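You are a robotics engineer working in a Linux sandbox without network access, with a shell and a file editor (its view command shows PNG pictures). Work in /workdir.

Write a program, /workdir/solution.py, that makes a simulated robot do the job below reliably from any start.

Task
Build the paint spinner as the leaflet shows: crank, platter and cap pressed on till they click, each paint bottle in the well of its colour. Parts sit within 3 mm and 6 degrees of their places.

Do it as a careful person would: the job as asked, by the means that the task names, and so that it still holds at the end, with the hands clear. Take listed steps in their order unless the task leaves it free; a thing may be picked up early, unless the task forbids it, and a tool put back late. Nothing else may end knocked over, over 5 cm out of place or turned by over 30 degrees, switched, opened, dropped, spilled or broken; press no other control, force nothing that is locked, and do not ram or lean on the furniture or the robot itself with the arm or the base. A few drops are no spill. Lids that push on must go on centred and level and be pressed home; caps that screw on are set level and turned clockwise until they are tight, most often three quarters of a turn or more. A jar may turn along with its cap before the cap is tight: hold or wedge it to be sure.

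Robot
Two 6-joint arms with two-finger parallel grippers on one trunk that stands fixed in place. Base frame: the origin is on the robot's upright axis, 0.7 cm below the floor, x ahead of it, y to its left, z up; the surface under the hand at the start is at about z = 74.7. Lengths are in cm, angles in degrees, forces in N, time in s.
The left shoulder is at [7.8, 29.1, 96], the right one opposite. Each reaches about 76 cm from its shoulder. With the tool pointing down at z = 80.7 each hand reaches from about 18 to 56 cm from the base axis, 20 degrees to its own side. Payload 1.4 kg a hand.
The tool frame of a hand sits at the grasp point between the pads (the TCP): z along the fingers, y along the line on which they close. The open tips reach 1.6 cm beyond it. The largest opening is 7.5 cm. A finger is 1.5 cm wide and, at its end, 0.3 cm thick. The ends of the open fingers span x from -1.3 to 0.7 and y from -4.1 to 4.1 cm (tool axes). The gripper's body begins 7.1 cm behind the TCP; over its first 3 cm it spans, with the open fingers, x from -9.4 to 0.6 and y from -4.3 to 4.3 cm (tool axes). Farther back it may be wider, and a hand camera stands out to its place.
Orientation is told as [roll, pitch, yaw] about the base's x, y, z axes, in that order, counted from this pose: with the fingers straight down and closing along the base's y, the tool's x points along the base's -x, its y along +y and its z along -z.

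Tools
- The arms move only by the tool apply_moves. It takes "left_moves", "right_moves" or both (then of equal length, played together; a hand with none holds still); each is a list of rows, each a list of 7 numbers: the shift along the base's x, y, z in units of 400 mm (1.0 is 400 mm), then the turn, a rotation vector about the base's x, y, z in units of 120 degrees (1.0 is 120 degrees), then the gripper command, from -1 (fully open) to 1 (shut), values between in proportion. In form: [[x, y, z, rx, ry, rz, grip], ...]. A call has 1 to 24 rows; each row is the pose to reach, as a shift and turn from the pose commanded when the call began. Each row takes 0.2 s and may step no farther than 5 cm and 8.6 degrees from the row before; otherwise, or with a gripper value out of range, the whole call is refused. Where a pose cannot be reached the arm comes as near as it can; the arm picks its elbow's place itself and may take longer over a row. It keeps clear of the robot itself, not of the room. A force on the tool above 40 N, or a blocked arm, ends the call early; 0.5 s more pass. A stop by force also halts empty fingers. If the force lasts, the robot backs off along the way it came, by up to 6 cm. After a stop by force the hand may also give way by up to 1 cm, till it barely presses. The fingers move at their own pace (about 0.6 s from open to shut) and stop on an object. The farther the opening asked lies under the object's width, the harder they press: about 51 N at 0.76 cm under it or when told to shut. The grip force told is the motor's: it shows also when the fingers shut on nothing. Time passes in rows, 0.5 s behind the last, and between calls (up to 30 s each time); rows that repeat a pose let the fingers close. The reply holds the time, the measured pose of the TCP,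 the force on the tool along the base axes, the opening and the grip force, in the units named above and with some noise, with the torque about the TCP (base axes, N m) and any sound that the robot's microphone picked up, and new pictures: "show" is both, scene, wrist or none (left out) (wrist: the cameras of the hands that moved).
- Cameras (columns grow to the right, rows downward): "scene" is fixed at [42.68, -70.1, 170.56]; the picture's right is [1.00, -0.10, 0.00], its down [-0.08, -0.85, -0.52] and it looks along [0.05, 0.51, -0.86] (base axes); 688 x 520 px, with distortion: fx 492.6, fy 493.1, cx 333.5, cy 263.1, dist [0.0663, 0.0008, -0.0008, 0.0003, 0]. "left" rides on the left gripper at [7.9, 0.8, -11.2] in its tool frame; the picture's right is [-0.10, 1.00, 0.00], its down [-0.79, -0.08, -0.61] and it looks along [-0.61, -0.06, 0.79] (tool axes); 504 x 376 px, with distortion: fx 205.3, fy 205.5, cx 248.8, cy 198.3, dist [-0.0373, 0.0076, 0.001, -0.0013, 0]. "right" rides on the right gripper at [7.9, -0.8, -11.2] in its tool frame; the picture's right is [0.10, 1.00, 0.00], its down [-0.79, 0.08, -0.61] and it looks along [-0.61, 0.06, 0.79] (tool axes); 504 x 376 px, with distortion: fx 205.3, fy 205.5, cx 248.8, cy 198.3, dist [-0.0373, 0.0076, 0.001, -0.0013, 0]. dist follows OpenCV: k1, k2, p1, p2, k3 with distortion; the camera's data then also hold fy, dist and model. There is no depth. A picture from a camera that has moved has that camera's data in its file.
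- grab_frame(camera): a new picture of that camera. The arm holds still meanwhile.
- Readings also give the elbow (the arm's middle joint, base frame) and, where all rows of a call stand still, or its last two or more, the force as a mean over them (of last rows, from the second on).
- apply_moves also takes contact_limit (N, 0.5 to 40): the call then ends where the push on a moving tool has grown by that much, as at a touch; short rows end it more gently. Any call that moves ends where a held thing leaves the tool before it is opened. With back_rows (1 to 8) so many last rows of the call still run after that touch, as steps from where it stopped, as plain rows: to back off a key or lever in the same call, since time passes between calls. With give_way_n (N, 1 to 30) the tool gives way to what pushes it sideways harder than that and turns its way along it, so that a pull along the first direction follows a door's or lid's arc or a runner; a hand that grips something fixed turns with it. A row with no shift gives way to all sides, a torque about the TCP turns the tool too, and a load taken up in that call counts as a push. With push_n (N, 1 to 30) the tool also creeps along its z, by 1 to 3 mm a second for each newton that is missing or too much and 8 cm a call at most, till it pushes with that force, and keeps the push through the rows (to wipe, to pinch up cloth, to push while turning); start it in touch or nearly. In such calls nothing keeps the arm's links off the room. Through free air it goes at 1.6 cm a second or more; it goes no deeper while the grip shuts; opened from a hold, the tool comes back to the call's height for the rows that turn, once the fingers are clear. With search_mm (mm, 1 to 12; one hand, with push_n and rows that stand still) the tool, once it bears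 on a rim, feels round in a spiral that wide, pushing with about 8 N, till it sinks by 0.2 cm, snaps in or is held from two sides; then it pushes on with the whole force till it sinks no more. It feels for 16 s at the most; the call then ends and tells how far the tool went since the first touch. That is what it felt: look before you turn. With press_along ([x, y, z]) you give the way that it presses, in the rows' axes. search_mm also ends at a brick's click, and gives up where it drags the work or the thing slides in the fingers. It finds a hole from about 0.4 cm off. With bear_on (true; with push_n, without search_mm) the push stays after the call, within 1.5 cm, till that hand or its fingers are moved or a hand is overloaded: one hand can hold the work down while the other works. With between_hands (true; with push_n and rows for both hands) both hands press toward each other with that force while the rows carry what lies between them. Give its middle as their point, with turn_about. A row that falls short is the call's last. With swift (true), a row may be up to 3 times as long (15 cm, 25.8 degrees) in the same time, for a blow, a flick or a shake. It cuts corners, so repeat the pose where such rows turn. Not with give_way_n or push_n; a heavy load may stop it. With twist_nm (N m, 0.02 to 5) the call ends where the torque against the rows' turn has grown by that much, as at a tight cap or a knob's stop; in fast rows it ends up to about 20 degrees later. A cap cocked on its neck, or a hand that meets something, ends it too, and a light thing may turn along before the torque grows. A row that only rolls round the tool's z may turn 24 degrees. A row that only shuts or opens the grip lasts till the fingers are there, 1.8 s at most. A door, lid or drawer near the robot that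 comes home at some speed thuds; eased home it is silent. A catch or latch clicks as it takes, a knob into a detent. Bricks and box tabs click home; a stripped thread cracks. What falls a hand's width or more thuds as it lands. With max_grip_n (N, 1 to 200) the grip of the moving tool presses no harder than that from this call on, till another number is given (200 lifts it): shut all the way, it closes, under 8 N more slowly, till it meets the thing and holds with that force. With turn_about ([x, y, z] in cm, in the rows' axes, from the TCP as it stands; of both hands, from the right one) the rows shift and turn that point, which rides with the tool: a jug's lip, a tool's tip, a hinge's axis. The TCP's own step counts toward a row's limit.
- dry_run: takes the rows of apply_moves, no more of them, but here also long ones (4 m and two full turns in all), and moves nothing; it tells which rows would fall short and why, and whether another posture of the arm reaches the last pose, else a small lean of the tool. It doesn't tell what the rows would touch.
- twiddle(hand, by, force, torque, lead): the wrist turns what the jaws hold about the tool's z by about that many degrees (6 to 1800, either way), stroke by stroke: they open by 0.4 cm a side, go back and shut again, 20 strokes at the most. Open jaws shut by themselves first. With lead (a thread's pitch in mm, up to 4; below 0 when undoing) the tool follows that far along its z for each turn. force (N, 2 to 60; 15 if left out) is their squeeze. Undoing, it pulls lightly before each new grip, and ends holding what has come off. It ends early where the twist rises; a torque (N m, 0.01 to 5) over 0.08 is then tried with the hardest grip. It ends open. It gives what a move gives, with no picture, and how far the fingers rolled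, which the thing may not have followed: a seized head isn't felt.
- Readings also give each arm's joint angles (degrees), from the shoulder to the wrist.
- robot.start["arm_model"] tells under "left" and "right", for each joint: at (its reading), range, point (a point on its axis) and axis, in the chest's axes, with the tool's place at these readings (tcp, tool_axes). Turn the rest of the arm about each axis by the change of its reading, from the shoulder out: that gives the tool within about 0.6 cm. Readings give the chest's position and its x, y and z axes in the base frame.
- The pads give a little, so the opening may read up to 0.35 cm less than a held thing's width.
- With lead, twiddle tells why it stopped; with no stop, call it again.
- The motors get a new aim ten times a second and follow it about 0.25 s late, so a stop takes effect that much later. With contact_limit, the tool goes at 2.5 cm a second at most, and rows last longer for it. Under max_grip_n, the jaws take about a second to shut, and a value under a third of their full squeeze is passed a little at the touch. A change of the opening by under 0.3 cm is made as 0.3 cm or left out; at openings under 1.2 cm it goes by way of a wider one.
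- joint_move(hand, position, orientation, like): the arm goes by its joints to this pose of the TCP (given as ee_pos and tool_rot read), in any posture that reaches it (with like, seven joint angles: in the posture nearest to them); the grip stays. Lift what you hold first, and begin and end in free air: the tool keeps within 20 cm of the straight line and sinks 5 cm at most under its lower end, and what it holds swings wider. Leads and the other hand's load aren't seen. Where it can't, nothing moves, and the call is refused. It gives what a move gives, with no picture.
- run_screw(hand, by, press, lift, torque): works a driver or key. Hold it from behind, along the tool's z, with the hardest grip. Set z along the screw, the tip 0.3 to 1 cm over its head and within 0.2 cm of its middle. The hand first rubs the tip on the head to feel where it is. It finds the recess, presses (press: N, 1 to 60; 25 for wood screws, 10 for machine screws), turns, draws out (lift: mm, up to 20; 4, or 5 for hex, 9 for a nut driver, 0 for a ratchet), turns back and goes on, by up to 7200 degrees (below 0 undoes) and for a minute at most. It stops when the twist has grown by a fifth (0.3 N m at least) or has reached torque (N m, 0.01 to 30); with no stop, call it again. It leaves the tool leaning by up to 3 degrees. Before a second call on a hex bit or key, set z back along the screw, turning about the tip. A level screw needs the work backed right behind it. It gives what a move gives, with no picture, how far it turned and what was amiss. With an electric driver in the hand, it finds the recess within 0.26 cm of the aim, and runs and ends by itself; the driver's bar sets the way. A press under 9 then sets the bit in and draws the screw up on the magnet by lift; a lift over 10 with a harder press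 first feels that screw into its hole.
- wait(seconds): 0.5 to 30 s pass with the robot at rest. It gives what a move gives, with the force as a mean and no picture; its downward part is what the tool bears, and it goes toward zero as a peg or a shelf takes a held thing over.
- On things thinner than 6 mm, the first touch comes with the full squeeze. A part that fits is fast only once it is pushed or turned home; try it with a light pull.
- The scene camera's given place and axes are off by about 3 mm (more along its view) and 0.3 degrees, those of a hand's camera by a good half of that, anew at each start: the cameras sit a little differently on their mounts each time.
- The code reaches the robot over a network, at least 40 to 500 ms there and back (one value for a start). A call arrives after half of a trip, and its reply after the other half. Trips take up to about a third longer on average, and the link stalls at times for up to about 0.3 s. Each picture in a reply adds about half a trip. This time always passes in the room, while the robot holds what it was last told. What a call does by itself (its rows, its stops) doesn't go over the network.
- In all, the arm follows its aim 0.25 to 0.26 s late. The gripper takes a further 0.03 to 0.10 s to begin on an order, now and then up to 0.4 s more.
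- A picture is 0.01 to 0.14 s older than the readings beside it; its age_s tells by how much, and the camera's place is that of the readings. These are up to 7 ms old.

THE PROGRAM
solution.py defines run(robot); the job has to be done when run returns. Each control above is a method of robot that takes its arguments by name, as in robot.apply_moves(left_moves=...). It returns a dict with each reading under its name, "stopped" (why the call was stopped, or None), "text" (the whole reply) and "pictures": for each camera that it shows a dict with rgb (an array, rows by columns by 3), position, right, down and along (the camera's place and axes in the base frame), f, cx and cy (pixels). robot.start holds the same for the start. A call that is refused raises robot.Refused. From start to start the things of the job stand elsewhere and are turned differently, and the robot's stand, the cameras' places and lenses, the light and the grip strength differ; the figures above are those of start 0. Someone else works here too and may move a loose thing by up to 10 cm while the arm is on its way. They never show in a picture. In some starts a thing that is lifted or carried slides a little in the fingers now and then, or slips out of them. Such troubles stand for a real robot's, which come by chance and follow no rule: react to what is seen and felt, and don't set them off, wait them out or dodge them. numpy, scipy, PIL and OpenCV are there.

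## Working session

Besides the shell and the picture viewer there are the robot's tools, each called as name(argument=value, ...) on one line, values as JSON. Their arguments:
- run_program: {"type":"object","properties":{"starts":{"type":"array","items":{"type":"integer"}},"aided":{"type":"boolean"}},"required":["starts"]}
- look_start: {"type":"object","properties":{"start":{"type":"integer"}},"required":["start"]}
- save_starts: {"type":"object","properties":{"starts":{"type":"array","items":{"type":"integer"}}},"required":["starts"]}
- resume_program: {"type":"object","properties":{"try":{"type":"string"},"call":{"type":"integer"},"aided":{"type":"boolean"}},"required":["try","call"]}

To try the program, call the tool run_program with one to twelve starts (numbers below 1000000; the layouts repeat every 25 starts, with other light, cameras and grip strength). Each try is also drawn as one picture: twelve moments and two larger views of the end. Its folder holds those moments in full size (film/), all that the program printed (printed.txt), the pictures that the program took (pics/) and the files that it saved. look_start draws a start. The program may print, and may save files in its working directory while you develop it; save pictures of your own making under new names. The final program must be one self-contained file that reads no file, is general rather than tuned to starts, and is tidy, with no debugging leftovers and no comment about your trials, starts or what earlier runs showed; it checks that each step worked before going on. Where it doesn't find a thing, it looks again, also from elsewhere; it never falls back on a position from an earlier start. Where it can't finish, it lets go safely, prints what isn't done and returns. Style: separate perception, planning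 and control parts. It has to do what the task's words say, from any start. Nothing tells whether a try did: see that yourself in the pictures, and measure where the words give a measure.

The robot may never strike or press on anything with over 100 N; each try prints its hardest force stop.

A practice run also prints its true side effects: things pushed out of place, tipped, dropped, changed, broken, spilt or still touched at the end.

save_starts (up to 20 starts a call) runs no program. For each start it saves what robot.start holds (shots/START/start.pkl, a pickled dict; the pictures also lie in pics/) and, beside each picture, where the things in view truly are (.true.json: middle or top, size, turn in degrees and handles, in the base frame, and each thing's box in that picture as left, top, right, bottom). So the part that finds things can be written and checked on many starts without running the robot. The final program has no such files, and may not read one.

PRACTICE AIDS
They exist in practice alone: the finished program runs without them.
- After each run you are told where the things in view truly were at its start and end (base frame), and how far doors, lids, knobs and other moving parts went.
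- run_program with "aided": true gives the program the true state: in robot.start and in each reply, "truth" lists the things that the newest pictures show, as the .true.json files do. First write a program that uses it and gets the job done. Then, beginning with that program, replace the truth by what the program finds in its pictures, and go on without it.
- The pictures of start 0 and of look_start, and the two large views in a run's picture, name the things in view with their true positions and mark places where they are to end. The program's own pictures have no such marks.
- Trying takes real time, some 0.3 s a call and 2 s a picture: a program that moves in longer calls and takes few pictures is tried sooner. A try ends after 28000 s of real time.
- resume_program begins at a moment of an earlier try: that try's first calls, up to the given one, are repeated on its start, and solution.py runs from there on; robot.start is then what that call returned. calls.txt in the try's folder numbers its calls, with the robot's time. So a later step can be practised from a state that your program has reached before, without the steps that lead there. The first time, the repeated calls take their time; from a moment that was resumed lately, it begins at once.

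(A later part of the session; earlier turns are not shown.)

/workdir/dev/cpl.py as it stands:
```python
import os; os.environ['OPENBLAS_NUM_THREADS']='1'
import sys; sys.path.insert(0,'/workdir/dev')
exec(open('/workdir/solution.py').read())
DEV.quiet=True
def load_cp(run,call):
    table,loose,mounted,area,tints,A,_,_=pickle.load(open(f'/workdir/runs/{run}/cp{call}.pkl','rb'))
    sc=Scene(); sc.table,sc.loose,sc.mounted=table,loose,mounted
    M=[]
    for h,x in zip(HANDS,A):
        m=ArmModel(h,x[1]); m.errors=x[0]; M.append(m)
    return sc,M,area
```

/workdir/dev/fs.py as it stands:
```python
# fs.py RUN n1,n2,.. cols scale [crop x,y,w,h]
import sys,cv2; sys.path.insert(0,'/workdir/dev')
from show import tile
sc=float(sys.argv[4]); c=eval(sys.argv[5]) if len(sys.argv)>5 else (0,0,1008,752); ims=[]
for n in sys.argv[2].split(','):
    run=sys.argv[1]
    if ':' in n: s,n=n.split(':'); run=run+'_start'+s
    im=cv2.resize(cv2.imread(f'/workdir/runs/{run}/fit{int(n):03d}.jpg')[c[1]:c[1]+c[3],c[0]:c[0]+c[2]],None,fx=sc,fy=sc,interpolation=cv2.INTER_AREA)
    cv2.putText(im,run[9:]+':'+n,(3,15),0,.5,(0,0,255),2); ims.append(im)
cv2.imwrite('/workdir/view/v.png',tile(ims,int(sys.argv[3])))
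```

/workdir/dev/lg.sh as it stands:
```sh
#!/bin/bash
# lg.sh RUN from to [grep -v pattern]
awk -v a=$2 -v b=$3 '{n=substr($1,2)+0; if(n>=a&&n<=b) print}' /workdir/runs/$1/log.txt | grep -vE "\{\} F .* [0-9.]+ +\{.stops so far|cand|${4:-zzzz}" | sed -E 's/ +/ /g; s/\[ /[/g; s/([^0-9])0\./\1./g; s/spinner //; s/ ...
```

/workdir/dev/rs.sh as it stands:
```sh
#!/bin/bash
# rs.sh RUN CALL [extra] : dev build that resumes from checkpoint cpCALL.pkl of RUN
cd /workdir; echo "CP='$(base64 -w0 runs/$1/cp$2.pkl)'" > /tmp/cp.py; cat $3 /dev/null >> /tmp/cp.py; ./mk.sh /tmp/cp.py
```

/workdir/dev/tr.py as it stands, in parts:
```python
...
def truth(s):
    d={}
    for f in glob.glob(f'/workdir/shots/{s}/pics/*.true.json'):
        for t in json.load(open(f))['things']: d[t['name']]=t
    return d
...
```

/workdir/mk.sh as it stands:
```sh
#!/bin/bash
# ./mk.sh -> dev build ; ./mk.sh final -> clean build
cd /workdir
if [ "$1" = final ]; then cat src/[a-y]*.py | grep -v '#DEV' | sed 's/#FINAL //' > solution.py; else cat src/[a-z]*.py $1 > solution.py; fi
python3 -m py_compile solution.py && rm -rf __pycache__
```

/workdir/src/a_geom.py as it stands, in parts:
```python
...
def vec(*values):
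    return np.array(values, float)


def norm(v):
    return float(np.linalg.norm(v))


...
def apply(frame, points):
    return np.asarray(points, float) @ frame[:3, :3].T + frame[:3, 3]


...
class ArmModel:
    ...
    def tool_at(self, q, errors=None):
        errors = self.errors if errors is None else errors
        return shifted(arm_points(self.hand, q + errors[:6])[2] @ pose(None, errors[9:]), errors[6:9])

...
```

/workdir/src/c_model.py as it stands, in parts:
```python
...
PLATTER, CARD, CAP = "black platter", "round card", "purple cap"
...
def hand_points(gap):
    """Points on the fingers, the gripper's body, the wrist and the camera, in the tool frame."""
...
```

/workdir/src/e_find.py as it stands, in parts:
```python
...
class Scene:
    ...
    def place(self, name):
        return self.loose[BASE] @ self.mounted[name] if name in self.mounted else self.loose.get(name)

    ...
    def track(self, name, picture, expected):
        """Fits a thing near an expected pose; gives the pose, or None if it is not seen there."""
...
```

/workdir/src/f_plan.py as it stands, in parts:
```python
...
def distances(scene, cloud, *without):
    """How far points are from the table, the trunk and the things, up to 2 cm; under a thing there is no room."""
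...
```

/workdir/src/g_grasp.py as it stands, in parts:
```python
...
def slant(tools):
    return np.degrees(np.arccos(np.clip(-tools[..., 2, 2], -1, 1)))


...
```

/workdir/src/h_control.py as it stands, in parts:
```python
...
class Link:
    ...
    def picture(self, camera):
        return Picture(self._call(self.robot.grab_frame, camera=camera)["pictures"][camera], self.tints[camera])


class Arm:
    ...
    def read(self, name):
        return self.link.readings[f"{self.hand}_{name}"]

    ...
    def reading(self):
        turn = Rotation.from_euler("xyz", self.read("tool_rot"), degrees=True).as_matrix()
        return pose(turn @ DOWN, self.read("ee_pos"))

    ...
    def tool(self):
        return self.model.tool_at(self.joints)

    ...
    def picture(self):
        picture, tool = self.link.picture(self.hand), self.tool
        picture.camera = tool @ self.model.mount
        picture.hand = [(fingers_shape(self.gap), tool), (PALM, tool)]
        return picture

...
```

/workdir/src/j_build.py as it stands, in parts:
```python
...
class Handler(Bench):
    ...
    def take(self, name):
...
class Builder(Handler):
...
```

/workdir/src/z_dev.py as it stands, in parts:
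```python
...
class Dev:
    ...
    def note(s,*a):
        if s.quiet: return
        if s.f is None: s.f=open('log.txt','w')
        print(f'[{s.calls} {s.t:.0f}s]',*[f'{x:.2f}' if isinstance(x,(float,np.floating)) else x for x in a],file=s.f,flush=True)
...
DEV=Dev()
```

```bash
cd /workdir && X="track|push_n': [123]\}|bridge way|base spinner|base base|attitude"; dev/lg.sh 031_start9 429 444 "$X" 190; echo; dev/lg.sh 031_start8 458 474 "$X" 190;  dev/lg.sh 031_start8 505 532 "$X" 190; echo; dev/lg.sh 031_start14 476 490 "$X" 190; echo;  dev/lg.sh 031_start20 298 310 "$X" 190; echo;  dev/lg.sh 031_start23 463 480 "$X" 190
```

```text
[429] ON BASE [.03 -.12 .19] 1.59 92.26 T [-.06 -.11 . ] tilt 0 yaw 11
[429] ===== blue paint bottle
[429] plan blue paint bottle right .07 slant 17.03 [9. 15. 133. 15. -. 6.] [. . 4.4] 4.82 None
[433] plan blue paint bottle right -.93 slant 16.69 [10. 15. 133. 15. -3. -2.] [. . 4.4] 4.82 None
[438] . r 3 [. . .] {'max_grip_n': 20} F [3.3, .7, .3] gap 2.86 17.20 
[439] . r 6 [.02 -.01 3.02] {} F [-1.7, -.5, -1.8] gap 1.97 .00 row 6 (right hand): the held thing left the tool; the commanded pose is now the measured o 
[440] fit#155 held.8 blue paint bottle .30 115 err [.76 -.33 3.62] tilt 16.7/5 yaw .0
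[440] fit#156 held3.0 blue paint bottle .34 113 err [.68 -.48 3.75] tilt 17.6/5 yaw -.0
[440] TROUBLE the blue paint bottle is not seen in the hand
[441] . r 22 [-.35 35.12 -.51] {} F [-.6, -.3, -.4] gap .00 5.00 row 5 (right hand): the held thing left the tool; the commanded pose is now the measured o {'heard': 'thud, thud, thud'}

[460] . r 3 [. . .] {'max_grip_n': 20} F [-1.1, -.1, 2.5] gap 2.85 16.70 
[462] fit#185 held.8 yellow paint bottle .71 146 err [-.03 .13 -.15] tilt 1.4/0 yaw -.0
[462] fit#186 held3.0 yellow paint bottle .70 147 err [-.03 .13 -.15] tilt 1.4/0 yaw -.0
[463] . r 18 [11.14 25.01 2.61] {} F [.5, .9, 1.2] gap 1.66 .10 row 13 (right hand): the held thing left the tool; the commanded pose is now the measured {'heard': 'thud'}
[464] TROUBLE the yellow paint bottle slipped out of the hand
[469] fit#187 lost yellow paint bottle .05 81 err [-3.26 9.44 8.94] tilt 3.1/90 yaw .0
[469] plan yellow paint bottle right 12.49 slant 30.86 [22. 61. 67. 34. 24. -29.] [. . 4.4] 4.82 [40.73 -23.14 76.45]
[473] touch yellow paint bottle right 15.00 (array([32.01, 60.95, 55.3 , 50.55, 2.38, 7.63]), np.float64(22.775364009971764))
[507] wipe [-2.82 -2.08 . ] [-2.19 -1.74 -1.12] [-.49 .07 -.2 ]
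[508] wipe [-2.82 -2.08 . ] [-3.17 -2.34 -2.07] [1.28 -2.26 -.1 ]
[513] plan yellow paint bottle right 15.35 slant 30.19 [22. 66. 59. 43. 27. -23.] [. . 6.4] 3.62 [40.73 -23.14 76.45]
[515] plan yellow paint bottle right 12.65 slant 30.03 [21. 67. 56. 47. 28. -22.] [. . 6.4] 3.62 [40.73 -23.14 76.45]
[520] . r 3 [. . .] {'max_grip_n': 20} F [-6.0, -2.6, 2.5] gap 1.76 16.20 
[522] fit#204 held.8 yellow paint bottle .90 167 err [-.04 .11 -.23] tilt 95.2/94 yaw .0
[522] fit#205 held3.0 yellow paint bottle .90 167 err [-.04 .12 -.22] tilt 95.3/94 yaw -.0
[522] held change [.13 -1. -1.9 ] [-6.42 16.79 -13.04]
[523] . r 21 [-9.37 -14.12 -.08] {} F [-1.4, -.7, 1.8] gap .00 8.20 row 21 (right hand): the held thing left the tool; the commanded pose is now the measured 
[523] TROUBLE the yellow paint bottle slipped out of the hand
[527] plan yellow paint bottle left 4.64 slant 51.66 [-46. 56. 83. . -32. -31.] [. . 6.4] 3.62 None
[532] plan yellow paint bottle left 3.62 slant 51.42 [-46. 55. 82. 1. -32. -30.] [. . 6.4] 3.62 None

[478] . r 3 [. . .] {'max_grip_n': 20} F [.8, .3, 2.1] gap 2.86 16.60 
[480] fit#177 held.8 yellow paint bottle .78 144 err [-.11 -.46 -.02] tilt 1.8/0 yaw .0
[480] fit#178 held3.0 yellow paint bottle .78 138 err [-.12 -.46 -.02] tilt 1.7/0 yaw .0
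[480] held change [-.11 -.06 -.31] [.26 -.02 .56]
[481] . r 17 [-17.31 19.99 2.24] {} F [-1.9, -.8, -.8] gap .00 15.10 row 6 (right hand): the held thing left the tool; the commanded pose is now the measured o 
[481] TROUBLE the yellow paint bottle slipped out of the hand
[485] fit#179 lost yellow paint bottle .00 80 err [-10.55 4.58 13.75] tilt 1.7/90 yaw -.0
[485] plan yellow paint bottle right 15.09 slant 43.72 [5. 77. 37. 26. -21. -56.] [. . 6.4] 3.62 [43.73 -35.14 77.38]
[488] plan yellow paint bottle right 14.15 slant 43.48 [5. 77. 36. 27. -22. -57.] [. . 6.4] 3.62 [43.73 -35.14 77.38]

[300] . l 3 [. . .] {'max_grip_n': 200} F [.0, -.3, .0] gap 1.09 50.00 
[301] . l 5 [-.03 -.01 2.92] {} F [1.1, -.6, -.8] gap .00 35.10 row 5 (left hand): the held thing left the tool; the commanded pose is now the measured on 
[302] TROUBLE the black platter slipped out of the hand
[306] plan black platter left .48 slant 27.44 [10. 62. 57. 34. -12. -21.] [. . 2.9] 2.96 None
[309] plan black platter left -.50 slant 28.44 [10. 61. 60. 30. -10. -18.] [. . 2.9] 2.96 None

[469] . r 3 [. . .] {'max_grip_n': 20} F [-1.4, -.6, 1.0] gap 2.88 19.20 
[471] fit#186 held.8 blue paint bottle .59 146 err [-.54 .56 -.12] tilt 1.4/1 yaw -.0
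[471] fit#187 held3.0 blue paint bottle .60 148 err [-.58 .54 -.12] tilt 1.6/1 yaw .0
[473] fit#188 held.05 blue paint bottle .20 127 err [-.44 .8 -.72] tilt .2/2 yaw -.0
[473] fit#189 held.8 blue paint bottle .55 119 err [-.45 .83 -.39] tilt .9/2 yaw -.0
[473] fit#190 held3.0 blue paint bottle .37 110 err [-.8 .82 -.43] tilt 6.7/2 yaw .0
[473] TROUBLE the blue paint bottle is not seen in the hand
```

```bash
cd /workdir; X="track|push_n': [123]\}|bridge way|base spinner|base base"; dev/lg.sh 031_start14 307 345 "$X" 170; echo; dev/lg.sh 031_start21 321 355 "$X" 170; echo; dev/lg.sh 031_start36 191 215 "$X" 170; echo; dev/lg.sh 031_start20 378 402 "$X" 170
```

```text
[307] ===== round card
[307] plan round card left 10.38 slant 72.01 [32. 56. 100. 59. -68. -40.] [4.2 . .07] 5.45 None
[310] plan round card left 10.42 slant 72.74 [32. 54. 104. 53. -70. -36.] [4.2 . .07] 5.45 None
[320] . l 3 [. . .] {'max_grip_n': 200} F [.2, .2, .0] gap .00 44.70 
[323] fit#127 held.8 round card .21 85 err [-.79 .55 4.19] tilt 10.3/0 yaw -.0
[323] fit#128 held3.0 round card .14 70 err [.01 2.27 1.45] tilt 43.6/0 yaw -.0
[323] TROUBLE the round card is not seen in the hand
[332] plan round card right 10.49 slant 73.20 [62. 61. 103. -58. 6. 87.] [4.2 . .07] 5.45 None
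[336] plan round card right 9.58 slant 73.50 [62. 60. 103. -56. 4. 87.] [4.2 . .07] 5.45 None
[344] . r 3 [. . .] {'max_grip_n': 200} F [-.2, -1.4, 2.6] gap .07 57.80 

[321] ===== round card
[321] plan round card left 10.79 slant 72.79 [21. 50. 147. -79. -53. 65.] [4.2 . .07] 5.45 None
[324] plan round card left 10.97 slant 72.05 [23. 56. 96. 33. -72. -7.] [4.2 . .07] 5.45 None
[326] plan round card left 10.65 slant 72.55 [23. 56. 97. 33. -73. -7.] [4.2 . .07] 5.45 None
[334] . l 3 [. . .] {'max_grip_n': 200} F [.6, .7, .4] gap .00 43.60 
[337] fit#136 held.8 round card .32 82 err [-1.18 .68 3.89] tilt 13.4/0 yaw .0
[337] fit#137 held3.0 round card .00 0 err [-4.59 19.54 8.51] tilt 13.9/0 yaw -.0
[337] TROUBLE the round card is not seen in the hand
[346] plan round card left 10.73 slant 71.96 [22. 47. 129. -38. -66. 43.] [4.2 . .07] 5.45 None
[349] plan round card right 11.12 slant 73.28 [60. 67. 90. -48. -13. 81.] [4.2 . .07] 5.45 None
[353] plan round card right 11.89 slant 74.39 [60. 65. 91. -49. -11. 79.] [4.2 . .07] 5.45 None

[191] ON BASE [.14 .01 .04] .42 -.08 T [.05 -. .02] tilt 0 yaw 0
[191] ===== orange crank
[191] plan orange crank right 4.55 slant 9.69 [-5. 25. 132. 26. -7. 48.] [2.92 . 3.3 ] 3.20 None
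[196] plan orange crank right 3.62 slant 9.51 [-5. 25. 132. 26. -6. 48.] [2.92 . 3.3 ] 3.20 None
[201] . r 3 [. . .] {'max_grip_n': 200} F [.7, -.6, 2.4] gap 1.53 51.40 
[203] fit#79 held.8 orange crank .99 92 err [-.27 -.28 .34] tilt 90.9/90 yaw .5
[203] held change [.15 -.01 -.26] [-.68 2.05 1.33]
[203] TROUBLE the seat of the orange crank is out of reach
[214] plan orange crank right 3.75 slant 13.62 [14. 65. 56. 72. -1. 15.] [2.92 . 3.3 ] 3.20 None

[378] ON BASE [.06 -.07 .14] .82 -91.22 T [.05 .08 .05] tilt 0 yaw -59
[378] ===== purple cap
[378] plan purple cap left .54 slant 26.75 [-24. 29. 127. -4. -1. -1.] [. . 1.4] 4.36 None
[380] attitude 4 err [1.32 -3.79 .29] tilt .1/0 yaw -.0
[380] plan purple cap left -.49 slant 25.04 [-22. 29. 127. -2. -3. -4.] [. . 1.4] 4.36 None
[388] . l 3 [. . .] {'max_grip_n': 200} F [1.5, -1.1, -.9] gap .00 36.00 
[390] TROUBLE the fingers did not close on the purple cap
[392] fit#148 lost purple cap .00 99 err [2.82 -7.49 .29] tilt .1/0 yaw -.0
[392] attitude 4 err [-.07 -.35 .25] tilt .9/0 yaw -.0
[392] plan purple cap left .49 slant 24.09 [-12. 22. 138. -6. -2. -3.] [. . 1.4] 4.36 None
[395] attitude 4 err [-.18 -.22 .24] tilt .4/0 yaw -.0
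[395] plan purple cap left -.50 slant 24.67 [-13. 21. 139. -7. . 2.] [. . 1.4] 4.36 None
```

```bash
cd /workdir && dev/lg.sh 031_start14 307 336 "push_n|base" 150 | grep -E "card|board|  \. "; grep -h -A1 -B1 "max_grip_n" runs/0{29,28}_start*/log.txt | grep -B1 "held0.8 round card" | grep -o "gap [0-9.]*" | tr '\n' ' '; N=$(grep -E "fit#.*round card" runs/031_start14/log.txt | grep -o 'fit#[0-9]*' | cut -c5- | sed -n '1p;2p' | sed 's/^/14:/' | paste -sd,); python dev/fs.py 031 $N,21:136 3 0.6
```

```text
[307] ===== round card
[307] plan round card left 10.38 slant 72.01 [32. 56. 100. 59. -68. -40.] [4.2 . .07] 5.45 None
[310] fit#125 track round card .99 131 err [-.09 -.48 . ] tilt .5/0 yaw .0
[310] fit#126 track bowl board .99 136 err [-.06 -.35 -.02] tilt .7/0 yaw -.4
[310] plan round card left 10.42 slant 72.74 [32. 54. 104. 53. -70. -36.] [4.2 . .07] 5.45 None
[323] fit#127 held.8 round card .21 85 err [-.79 .55 4.19] tilt 10.3/0 yaw -.0
[323] fit#128 held3.0 round card .14 70 err [.01 2.27 1.45] tilt 43.6/0 yaw -.0
[323] TROUBLE the round card is not seen in the hand
[332] fit#129 track round card 1.00 145 err [-.14 -.07 .02] tilt 1.1/0 yaw -.0
[332] plan round card right 10.49 slant 73.20 [62. 61. 103. -58. 6. 87.] [4.2 . .07] 5.45 None
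[336] fit#130 track round card .97 140 err [.32 .04 1.06] tilt .7/0 yaw .0
[336] fit#131 track bowl board 1.00 159 err [.51 .1 1.07] tilt 1.0/0 yaw -1.3
[336] plan round card right 9.58 slant 73.50 [62. 60. 103. -56. 4. 87.] [4.2 . .07] 5.45 None
gap 0.07 gap 0.07 gap 0.06 gap 0.05 gap 0.05 gap 0.05 gap 0.05 gap 0.05 gap 0.07 gap 0.07 gap 0.06 gap 0.05 gap 0.07 gap 0.05 gap 0.04 gap 0.05 
```

View /workdir/view/v.png

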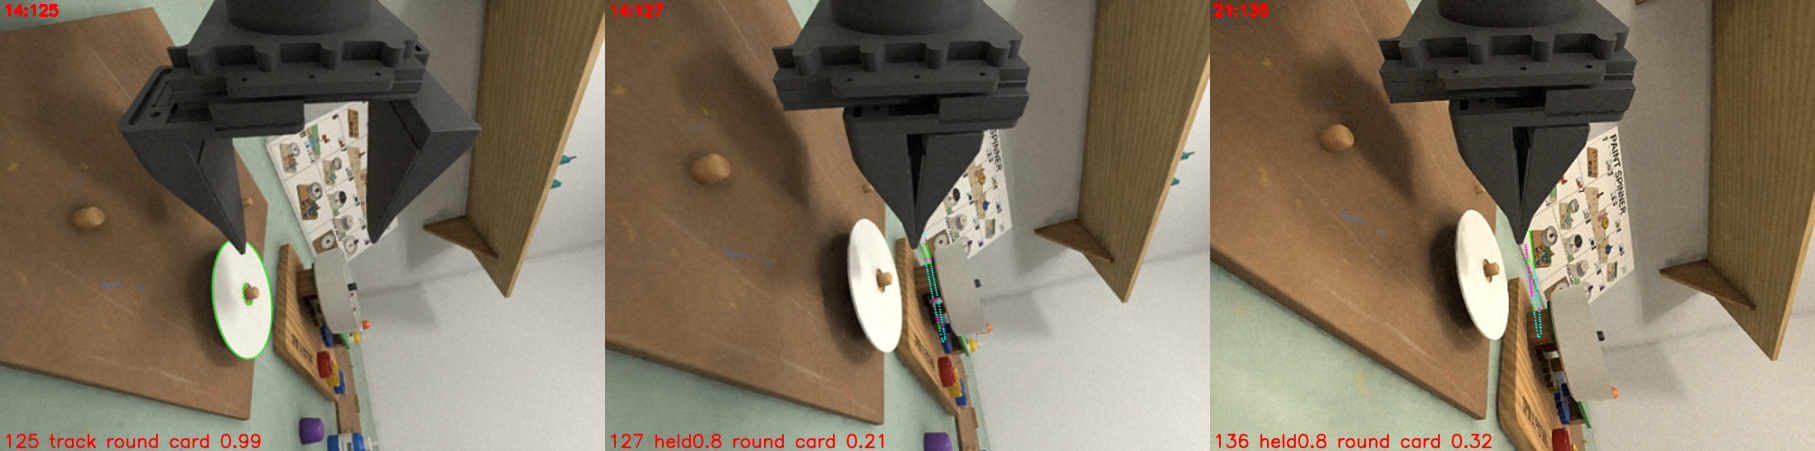

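```bash
cd /workdir && for d in runs/0{28,29,31}_start*; do awk -v d=${d#runs/} '/===== round card/{p=1} p&&/track round card/{t=$0} p&&/plan round card/{l=$0} p&&/max_grip_n/{g=$0} p&&/held0.8 round card/{getline n; if(n !~ /held change/){getline m; if (m ~ /held change/) n=m; else n=""}; sub(/.*err/,"",t); sub(/tilt.*/,"",t); sub(/.*card/,"",l); sub(/\[4.2.*/,"",l); sub(/.*gap/,"",g); sub(/.*change/,"",n); print d,t,l,g,n; exit}' $d/log.txt; done | sed -E 's/ +/ /g; s/\[ /[/g; s/([^0-9])0\./\1./g; s/_start/:/'
```

```text
028:10 [.02 1.2 .37] right 9.03 slant 73.79 [52. 59. 112. -63. 29. 96.] .07 54.00 [-.21 -.08 -. ] [-.28 -1.97 -.13]
028:11 [-.06 -.27 .84] right 8.53 slant 73.09 [62. 74. 72. -39. -9. 85.] .06 50.80 
028:12 [.22 1.27 .19] right 8.57 slant 73.58 [57. 61. 109. -63. 12. 89.] .05 55.10 [-.25 -.09 .01] [-.24 -2.42 -.1 ]
028:16 [-.74 -1.46 .97] left 10.38 slant 72.23 [52. 54. 112. 71. -49. 111.] .07 51.00 {'the left forearm leant on something, up to 5 N': ''} [.16 .05 .01] [-.19 1.4 .25]
028:17 [-.53 -.24 .24] left 8.80 slant 72.27 [-35. 45. 137. -49. 64. -43.] .05 52.70 [-.36 .03 -.02] [-.39 -3.42 -.01]
028:3 [-.29 -.65 .8 ] left 10.36 slant 72.78 [-45. 53. 123. 66. 45. -108.] .04 52.00 
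028:32 [.33 -.43 1.57] right 9.55 slant 73.33 [65. 79. 61. -31. -6. 91.] .05 55.40 
029:10 [.04 1.22 .4 ] right 9.48 slant 73.85 [54. 59. 113. -65. 23. 93.] .07 52.40 [-.2 -.08 -. ] [-.1 -1.82 -.36]
029:14 [.4 .15 1.09] right 9.41 slant 73.62 [62. 61. 101. -55. 7. 88.] .07 59.20 [-.32 -.18 .03] [-.42 -3.29 .13]
029:18 [-.12 -.39 .1 ] left 10.03 slant 71.81 [52. 50. 114. 22. -71. -5.] .06 57.90 
029:19 [-.49 -.58 .23] left 10.50 slant 72.50 [29. 48. 147. -66. -63. 56.] .05 59.70 
029:2 [.21 -.16 1.1 ] right 9.01 slant 73.51 [57. 64. 93. -50. -3. 90.] .05 51.50 [-.27 -.12 . ] [-.37 -2.57 .07]
029:21 [-.2 -.29 -.1 ] left 11.71 slant 71.79 [22. 49. 144. -70. -56. 60.] .05 57.00 
029:22 [-.27 -.75 1.51] right 9.07 slant 73.58 [63. 67. 89. -49. -2. 87.] .05 58.10 [-.19 -.28 .03] [.01 -1.66 -.02]
029:24 [.1 .52 -.31] left 8.97 slant 72.10 [27. 47. 148. -65. -60. 55.] .05 60.40 
029:5 [.31 .16 .85] right 8.98 slant 73.59 [58. 63. 98. -54. 2. 89.] .07 54.70 
031:14 [-.09 -.48 . ] left 10.42 slant 72.74 [32. 54. 104. 53. -70. -36.] .00 44.70 
031:19 [-.48 -.52 .12] left 10.68 slant 72.61 [28. 50. 150. -77. -60. 62.] .07 59.70 
031:20 [-.51 -.3 .37] left 8.96 slant 72.54 [-16. 50. 144. -71. 57. -61.] .07 49.90 
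031:21 [-.34 -.36 .03] left 10.65 slant 72.55 [23. 56. 97. 33. -73. -7.] .00 43.60 
031:23 [-1.73 1.14 .32] left 8.57 slant 72.55 [-15. 50. 130. -44. 62. -50.] .06 52.20 [.27 .23 .08] [.17 2.49 -.07]
031:36 [-.26 -.46 -.16] left 9.44 slant 71.65 [32. 46. 140. -59. -61. 52.] .07 49.70 
031:8 [-.02 .29 -.3 ] left 9.79 slant 71.72 [44. 47. 134. -44. -64. 46.] .06 54.70 [.01 .2 -.04] [-2.19 .2 -1.14]
031:9 [.1 -.52 .5 ] left 10.07 slant 72.19 [54. 43. 130. -23. -69. 31.] .07 55.40 [-.1 -.2 -.02] [2.66 -.86 2.1 ]
```

```bash
cd /workdir && sed -n 309,324p runs/031_start14/calls.txt | tr '\n' ';'; echo; grep -E "^\[(31[0-9]|32[0-3]) " runs/031_start14/log.txt | grep "  \. " | sed -E 's/ +/ /g' | cut -c1-260; grep -E "^\[(32[6-9]|33[0-7]) " runs/031_start21/log.txt | grep "  \. " | sed -E 's/ +/ /g' | cut -c1-260; grep -h "leant" runs/0{25,26,28,29,31}*/log.txt | sed -E 's/ +/ /g' | cut -c1-200; grep -l "leant" runs/0{25,26,28,29,31}*/log.txt
```

```text
309 461.4 s apply_moves;310 461.5 s grab_frame;311 463.1 s apply_moves;312 463.8 s apply_moves;313 466.3 s apply_moves;314 467.1 s apply_moves;315 467.8 s apply_moves;316 469.7 s apply_moves;317 470.4 s apply_moves;318 471.2 s apply_moves;319 472.0 s apply_moves;320 473.5 s apply_moves;321 475.1 s apply_moves;322 475.8 s apply_moves;323 475.9 s grab_frame;324 476.8 s apply_moves;
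[320 474s] . l 3 [0. 0. 0.] {'max_grip_n': 200} F [0.2, 0.2, 0.0] gap 0.00 44.70 
[334 548s] . l 3 [0. 0. 0.] {'max_grip_n': 200} F [0.6, 0.7, 0.4] gap 0.00 43.60 
[353 597s] . l 1 [ 0.06 -0.06 -0.03] {} F [0.7, 1.9, -0.5] gap 5.50 0.20 {'the left forearm leant on something, up to 6 N': ''}
[354 598s] . l 3 [0. 0. 0.] {'max_grip_n': 200} F [-1.0, -0.2, 1.4] gap 0.07 51.00 {'the left forearm leant on something, up to 5 N': ''}
runs/028_start16/log.txt
```

```bash
cd /workdir && cat > /tmp/x.py <<'E'
STOP='purple cap'
_so=Arm.set_opening
def so(self,opening,**o):
    dbg=opening==0 and slant(self.tool)>60
    if dbg:
        p=self.picture(); B.scene.track(CARD,p,B.scene.place(CARD)); DEV.note('TOOL',self.tool[:3,3],self.reading[:3,3],self.joints, 'card',B.scene.place(CARD)[:3,3], 'plan',B.tried[-1].take[:3,3])
    _so(self,opening,**o)
    if dbg:
        p=self.picture(); B.scene.track(CARD,p,B.scene.place(CARD))
Arm.set_opening=so
_bi=Builder.__init__
def bi(self,r):
    global B
    _bi(self,r); B=self
Builder.__init__=bi
Builder.seat_card=lambda s:None
E
dev/rs.sh 031_start14 307 /tmp/x.py
```

```text
(no output)
```

resume_program(try="031_start14", call=307, aided=true)

```text
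start 14: the program ran to its end; ended at 541 s after 61 calls; force stops 0; side effects: none; picture: runs/032_start14/film.png
truly, at the start (base frame, cm): spinner base middle [50.5, 3.1, 77.9], turned -84.0 degrees; red gear middle [33.6, -37.4, 78.2], turned -34.0 degrees; yellow gear middle [67.5, -15.0, 76.2], turned -55.0 degrees; blue gear middle [64.7, -36.5, 78.6], turned -157.0 degrees; gear bridge middle [49.9, -28.2, 77.8], turned -84.0 degrees; splash guard middle [40.7, 45.5, 78.0], turned -101.0 degrees; round card middle [38.7, 27.9, 78.0], turned -80.0 degrees; red paint bottle middle [38.3, -46.7, 76.3], turned 5.0 degrees; yellow paint bottle middle [62.1, -24.1, 79.9], turned 143.0 degrees; blue paint bottle middle [36.3, -9.4, 79.1], turned -134.0 degrees; orange crank middle [33.4, -31.1, 75.9], turned -133.0 degrees; black platter middle [51.5, 30.2, 77.5], turned -80.0 degrees; purple cap middle [35.2, 4.1, 76.2], turned -12.0 degrees; bowl board middle [43.4, 35.6, 76.9], turned -80.0 degrees; gear board middle [50.4, -28.2, 76.0], turned -84.0 degrees
truly, at the end (base frame, cm): spinner base middle [50.5, 3.1, 77.9], turned -84.0 degrees; red gear middle [52.3, 9.3, 80.3], turned 37.0 degrees; yellow gear middle [52.8, 4.8, 78.3], turned 161.0 degrees; blue gear middle [53.5, -2.0, 79.9], turned 20.0 degrees; gear bridge middle [53.1, 2.6, 80.8], turned -84.0 degrees; splash guard middle [52.2, 9.3, 82.8], turned -153.0 degrees; round card middle [52.5, 9.2, 84.2], turned -129.0 degrees; red paint bottle middle [38.3, -46.7, 76.4], turned 5.0 degrees; yellow paint bottle middle [62.1, -24.1, 79.9], turned 143.0 degrees; blue paint bottle middle [36.3, -9.4, 79.1], turned -134.0 degrees; orange crank middle [53.7, -3.4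, 83.7], turned -84.0 degrees; black platter middle [52.3, 9.3, 84.2], turned -104.0 degrees; bowl board middle [43.7, 34.6, 76.9], turned -78.0 degrees
Stopped: dev stop.
Not done: purple cap, blue paint bottle, yellow paint bottle, red paint bottle.
```

```bash
cd /workdir && grep -E "card|TOOL|max_grip" runs/032_start14/log.txt | sed -E 's/ +/ /g' | cut -c1-240 | head -12; N=$(grep -E "fit#.*round card" runs/032_start14/log.txt | grep -o 'fit#[0-9]*' | cut -c5- | sed -n '2p;3p' | paste -sd,); python dev/fs.py 032_start14 $N 2 0.8
```

```text
[309 456s] ===== round card
[309 456s] plan round card left 10.38 slant 72.01 [ 32. 56. 100. 59. -68. -40.] [4.2 0. 0.07] 5.45 None
[312 462s] fit#125 track round card 1.00 131 err [-0.15 -0.35 0.05] tilt 0.6/0 yaw 0.0
[312 462s] plan round card left 10.35 slant 72.79 [ 32. 57. 99. 61. -68. -41.] [4.2 0. 0.07] 5.45 None
[320 471s] fit#127 track round card 0.80 132 err [-0.1 -0.35 0.04] tilt 0.3/0 yaw 0.0
[320 471s] TOOL [36.97 31.97 80.33] [36.73 32.06 79.93] [ 31.8 56.69 98.84 61.99 -68.63 -40.55] card [38.54 27.55 77.97] plan [37.03 32.09 79.99]
[321 472s] . l 3 [0. 0. 0.] {'max_grip_n': 200} F [-0.3, -1.7, 2.1] gap 0.00 43.00 
[322 472s] fit#128 track round card 0.78 105 err [ 0.15 -0.84 -0.04] tilt 0.3/0 yaw 0.0
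[325 475s] fit#129 held0.8 round card 0.26 73 err [-0.35 0.81 3.9 ] tilt 13.2/0 yaw 0.0
[325 475s] fit#130 held3.0 round card 0.09 93 err [-1.45 0.97 4.72] tilt 35.1/0 yaw 0.0
[325 475s] TROUBLE the round card is not seen in the hand
[334 488s] fit#131 track round card 1.00 145 err [-0.1 -0.02 -0.01] tilt 1.0/0 yaw -0.0
```

View /workdir/view/v.png

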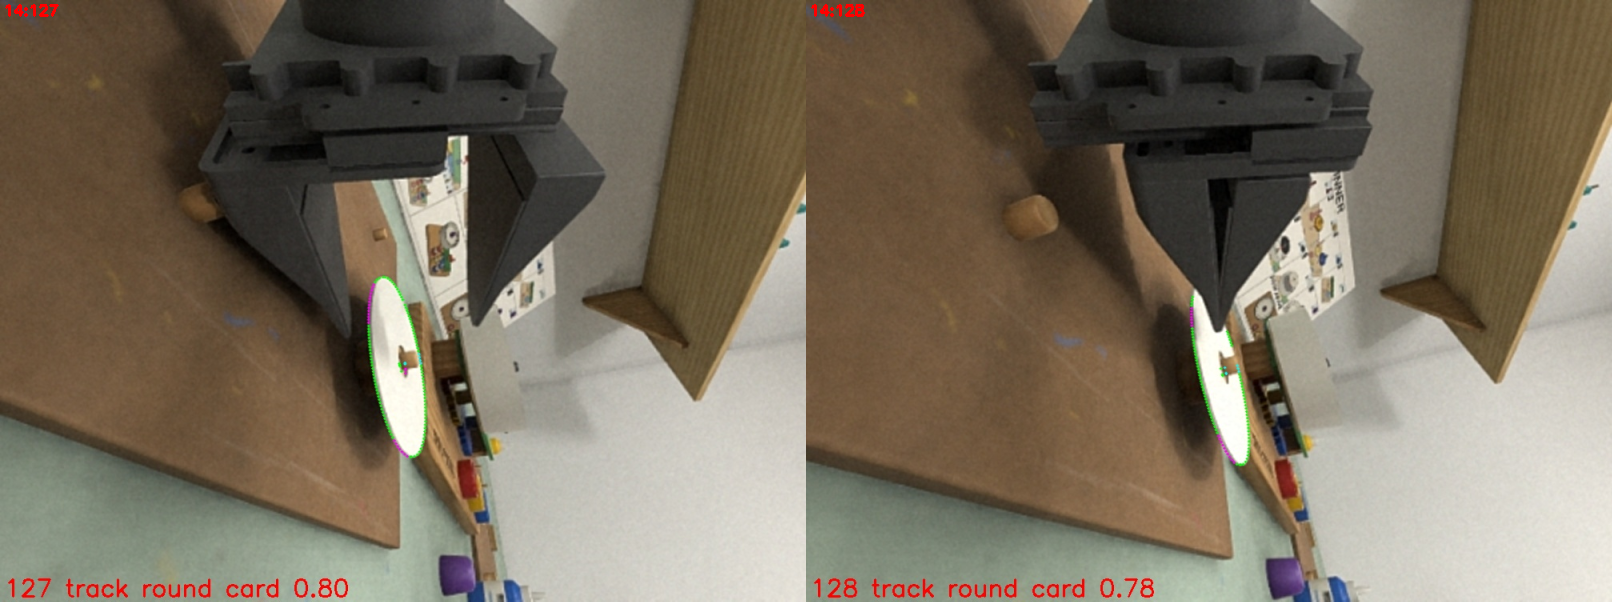

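```bash
cd /workdir && python - <<'E'
s=open('/tmp/x.py').read()
s=s.replace("    _so(self,opening,**o)\n    if dbg:\n        p=self.picture(); B.scene.track(CARD,p,B.scene.place(CARD))\n","""        for g in (4.4,3.4,2.4,1.4,0):
            _so(self,g); p=self.picture(); B.scene.track(CARD,p,B.scene.place(CARD)); DEV.note('TOOL',g,self.gap,self.tool[:3,3],self.read('ft_force'),DEV.truth[CARD]['centre'],DEV.truth[CARD]['tilt'],DEV.truth['bowl board']['centre'])
        raise SystemExit
    _so(self,opening,**o)
""")
open('/tmp/x.py','w').write(s)
E
dev/rs.sh 031_start14 307 /tmp/x.py
```

```text
(no output)
```

resume_program(try="031_start14", call=307, aided=true)

```text
start 14: the program ran to its end; ended at 478 s after 23 calls; force stops 0; side effects: spin card is still touched; picture: runs/033_start14/film.png
truly, at the start (base frame, cm): spinner base middle [50.5, 3.1, 77.9], turned -84.0 degrees; red gear middle [33.6, -37.4, 78.2], turned -34.0 degrees; yellow gear middle [67.5, -15.0, 76.2], turned -55.0 degrees; blue gear middle [64.7, -36.5, 78.6], turned -157.0 degrees; gear bridge middle [49.9, -28.2, 77.8], turned -84.0 degrees; splash guard middle [40.7, 45.5, 78.0], turned -101.0 degrees; round card middle [38.7, 27.9, 78.0], turned -80.0 degrees; red paint bottle middle [38.3, -46.7, 76.3], turned 5.0 degrees; yellow paint bottle middle [62.1, -24.1, 79.9], turned 143.0 degrees; blue paint bottle middle [36.3, -9.4, 79.1], turned -134.0 degrees; orange crank middle [33.4, -31.1, 75.9], turned -133.0 degrees; black platter middle [51.5, 30.2, 77.5], turned -80.0 degrees; purple cap middle [35.2, 4.1, 76.2], turned -12.0 degrees; bowl board middle [43.4, 35.6, 76.9], turned -80.0 degrees; gear board middle [50.4, -28.2, 76.0],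 turned -84.0 degrees
truly, at the end (base frame, cm): spinner base middle [50.5, 3.1, 77.9], turned -84.0 degrees; red gear middle [52.3, 9.3, 80.3], turned 36.0 degrees; yellow gear middle [52.8, 4.8, 78.3], turned 161.0 degrees; blue gear middle [53.5, -2.0, 79.9], turned 20.0 degrees; gear bridge middle [53.0, 2.6, 80.8], turned -84.0 degrees; splash guard middle [52.3, 9.3, 82.8], turned -156.0 degrees; round card middle [39.3, 26.9, 78.3], turned -78.0 degrees; red paint bottle middle [38.3, -46.7, 76.4], turned 5.0 degrees; yellow paint bottle middle [62.1, -24.1, 79.9], turned 143.0 degrees; blue paint bottle middle [36.3, -9.4, 79.1], turned -134.0 degrees; orange crank middle [53.7, -3.4, 83.7], turned -84.0 degrees; black platter middle [52.3, 9.3, 84.2], turned -105.0 degrees; purple cap middle [35.2, 4.1, 76.2], turned -12.0 degrees; bowl board middle [43.8, 35.0, 76.9], turned -78.0 degrees
```

```bash
cd /workdir && grep -E "TOOL" runs/033_start14/log.txt | sed -E 's/ +/ /g' | cut -c1-240 | head -12; N=$(grep -E "fit#.*round card" runs/033_start14/log.txt | grep -o 'fit#[0-9]*' | cut -c5- | sed -n '2p;4p;5p;6p' | paste -sd,); python dev/fs.py 033_start14 $N 4 0.45
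```

```text
[320 470s] TOOL [36.66 31.86 80.24] [36.42 31.95 79.85] [ 32.63 53.61 104.74 53.31 -69.91 -34.55] card [38.56 27.52 77.93] plan [36.8 31.96 79.94]
[322 472s] TOOL 4.40 4.45 [37.03 32.03 79.8 ] [0.2, 1.3, 1.1] [39.3, 27.2, 78.0] 0 [43.8, 35.0, 76.9]
[324 474s] TOOL 3.40 3.35 [36.97 32.09 79.73] [-1.2, -0.9, 1.3] [39.3, 27.2, 78.0] 0 [43.8, 35.0, 76.9]
[326 475s] TOOL 2.40 2.35 [36.91 31.98 79.63] [-1.1, 0.7, -1.1] [39.3, 27.1, 78.0] 1 [43.8, 35.0, 76.9]
[328 476s] TOOL 1.40 1.45 [36.84 31.98 79.57] [-0.1, 1.5, -2.7] [39.3, 27.0, 78.1] 5 [43.8, 35.0, 76.9]
[330 478s] TOOL 0 0.07 [36.91 31.86 79.97] [1.0, 2.2, 0.7] [39.3, 26.9, 78.3] 14 [43.8, 35.0, 76.9]
```

View /workdir/view/v.png

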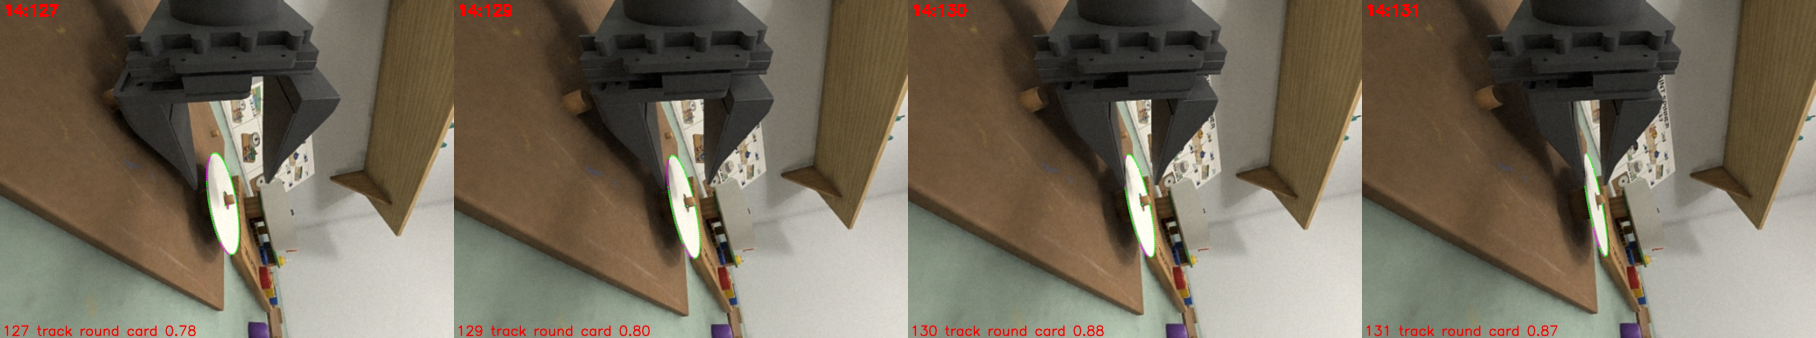

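```bash
cd /workdir && sed -n '/^def board_shape/,/^def /p' src/c_model.py | head -12; sed -n '/^FINGER = /,$p' src/c_model.py; ls runs/033_start14/pics | tr '\n' ' '; cat > /tmp/a.py <<'E'
exec(open('/workdir/dev/cpl.py').read())
import json,glob
from PIL import Image
sc,M,area=load_cp('031_start14',307)
print(sc.table, sc.loose['bowl board'][:3,3], sc.loose[CARD][:3,3])
tool=M[0].tool_at(vec(32.63,53.61,104.74,53.31,-69.91,-34.55))
P=hand_points(5.45); W=apply(tool,P); d=distances(sc,W,CARD); k=np.argsort(d)[:5]; print(d[k],P[k],W[k]); print(apply(sc.loose['bowl board'],(-6,-8,1.8)))
E
./mk.sh; python /tmp/a.py
```

```text
def board_shape(half_x, pegs, blocks=()):
    return Shape(("wood", prism(oblong(half_x, 14), 0, BOARD_TOP)),
                 *[("wood", rod(radius, BOARD_TOP, top, (x, y), count=10)) for x, y, radius, top in pegs],
                 *[("wood", prism(oblong(a, b, (x, y)), BOARD_TOP, top)) for x, y, a, b, top in blocks])


def gear_shape(colour, flank, *shaft):
FINGER = np.array([(-7, -9.4, 2.6, 0.3), (-5.5, -9.4, 2.45, 0.27), (-4, -6.5, 1.93, 0.21), (-2, -4.2, 1.12, 0.14),
                   (-1, -2.94, 0.712, 0.1), (0.3, -1.9, 0.506, 0.05), (1.6, -0.5, 0.274, 0.0)])
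FINGER_EDGE, FINGER_TIP, FULL_OPENING = 0.6, 1.6, 7.5


def fingers_shape(gap):
    def section(side, z, slant, thickness, relief):
        edge = FINGER_EDGE + relief / 6
        return ring(oblong((edge - slant) / 2, (thickness - relief) / 2,
                           ((edge + slant) / 2, side * (gap + thickness + relief) / 2)), z)

    return Shape(*[("black", loft([section(side, *row) for row in FINGER])) for side in (1, -1)])


PALM = Shape(("black", prism(oblong(5, 3.9, (-4.4, 0)), -14, -6.1)))


def hand_points(gap):
    """Points on the fingers, the gripper's body, the wrist and the camera, in the tool frame."""
    points = []
    for z in (1.6, 0.8, 0, -1, -2, -3.2, -4.4, -5.5):
        slant, thickness = (np.interp(z, FINGER[:, 0], FINGER[:, k]) for k in (1, 2))
        across = np.linspace(slant, FINGER_EDGE, math.ceil((FINGER_EDGE - slant) / 1.6) + 1)
        points += [(x, side * (gap / 2 + thickness), z) for x in across for side in (1, -1)]
        points += [(x, side * gap / 2, z) for x in (slant, FINGER_EDGE) for side in (1, -1)]
    points += [(x, y, z) for x in np.linspace(-9.4, 0.6, 5) for y in np.linspace(-4.3, 4.3, 5) for z in (-6.2, -8, -10)
               if z > -7 or abs(y) > 4 or abs(x + 4.4) > 4]
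    points += [(x - 4.4, y, z) for x, y in circle(8) * 3.2 for z in (-13, -17, -21, -26)]
    points += [(x, y, z) for x in (7.0, 10.2) for y in (-2.1, 0, 2.1) for z in (-10.5, -13.6)]
    points += [(x, 0, -12) for x in (2.5, 4.5)]
    return np.array(points, float)
350_left.json 350_left.png 351_left.json 351_left.png 352_right.json 352_right.png 355_left.json 355_left.png 363_left.json 363_left.png 365_left.json 365_left.png 367_left.json 367_left.png 369_left.json 369_left.png 371_left.json 371_left.png 373_left.json 373_left.png 75.0659579883212 [43.18 35.59 74.54] [38.44 27.82 77.69]
[1.23 1.27 1.3  1.33 1.33] [[-9.4   5.18 -5.5 ]
 [-7.97  5.18 -5.5 ]
 [-6.54  5.18 -5.5 ]
 [-7.27  4.79 -4.4 ]
 [-5.11  5.18 -5.5 ]] [[42.7  41.63 76.59]
 [41.38 41.09 76.63]
 [40.06 40.55 76.68]
 [41.17 39.75 76.7 ]
 [38.73 40.01 76.72]]
[34.3  40.14 76.43]
```

```bash
cd /workdir && cat > /tmp/a.py <<'E'
import cv2,numpy as np
a=cv2.imread('runs/033_start14/fit126.jpg'); print(a.shape)
b=cv2.imread('runs/031_start14/fit131.jpg')
cv2.imwrite('view/v.png',np.hstack([cv2.resize(a[290:450,70:230],None,fx=4.7,fy=4.7,interpolation=cv2.INTER_CUBIC)[:752],b]))
E
python /tmp/a.py
```

```text
(752, 1008, 3)
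```

View /workdir/view/v.png

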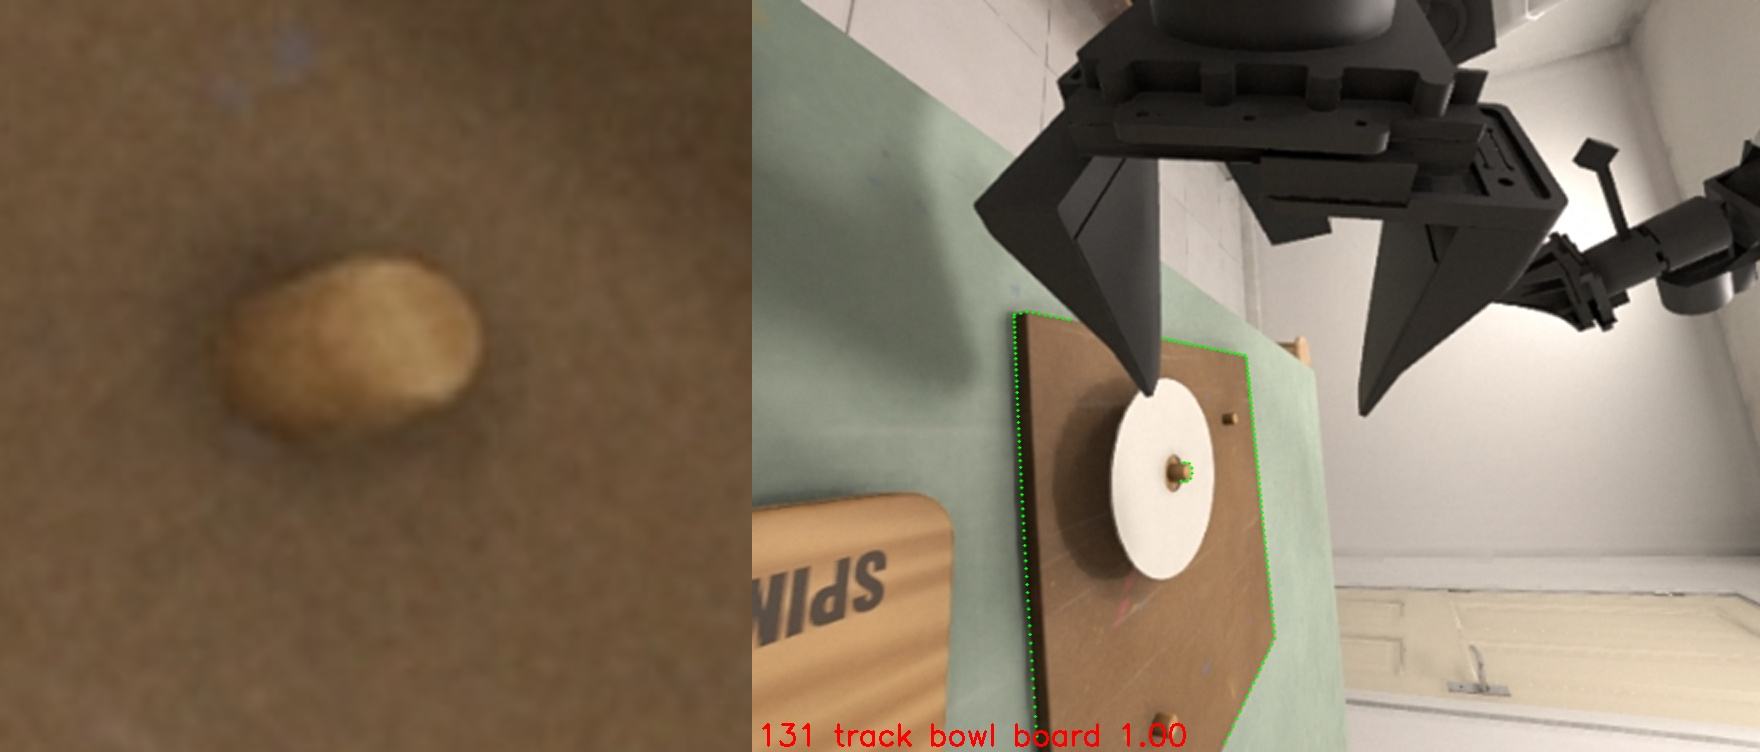

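```bash
cd /workdir/runs && python3 - <<'E'
import glob,re,numpy as np,collections
R=collections.defaultdict(list)
for d in sorted(glob.glob('0[123][0-9]_start*')):
    try: L=open(d+'/log.txt').read().split('\n')
    except: continue
    if len(L)<500: continue
    ev=[];n=0;part='';pushed=False
    for l in L:
        if '=====' in l: part=l.split('===== ')[1][:1]+l.split()[-1][:3]
        if 'max_grip_n' in l: first=None; pushed=False
        if 'push_n' in l: pushed=True
        m=re.match(r'\[(\d+) .*fit#\d+ held',l)
        if m and first is None: first=m[1]
        m=re.match(r'\[(\d+) .*held change \[(.*?)\] \[(.*?)\]',l)
        if m and m[1]!=first and not pushed:
            a=np.linalg.norm(np.array(m[2].split(),float)); b=np.linalg.norm(np.array(m[3].split(),float))
            if a>.35 or b>5: ev.append(f'{part}:{a:.1f}/{b:.0f}')
        if 'left the tool' in l: ev.append(part+':OUT')
    R[int(d.split('start')[1])].append(d[:3]+str(ev if ev else ''))
for k in sorted(R): print(k,*R[k])
E
```

```text
0 017['rgea:0.0/18'] 025
1 026
2 013['ygea:0.0/18', 'bpla:1.3/3', 'rcar:1.0/6', 'rcar:0.4/5', 'rcar:0.4/5', 'rcar:0.4/1', 'rcar:0.7/6', 'rcar:0.3/8'] 029
3 026['rcar:1.8/14', 'rcar:1.8/21'] 028
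4 026['bbot:1.0/1']
5 029
7 025['bbot:0.7/0']
8 026 031['ybot:OUT', 'ybot:OUT', 'ybot:0.6/2']
9 025
10 028 029
11 028
12 028
13 025['ybot:0.4/4']
14 029 031['ybot:OUT']
15 017['rgea:0.0/18'] 025['rbot:0.5/2']
16 028
17 028['ocra:0.4/4', 'sgua:0.4/4']
19 029 031
20 025['ybot:0.5/1'] 031['bpla:OUT']
21 029['ocra:0.2/9'] 031
22 029
23 031
32 028
36 031
```

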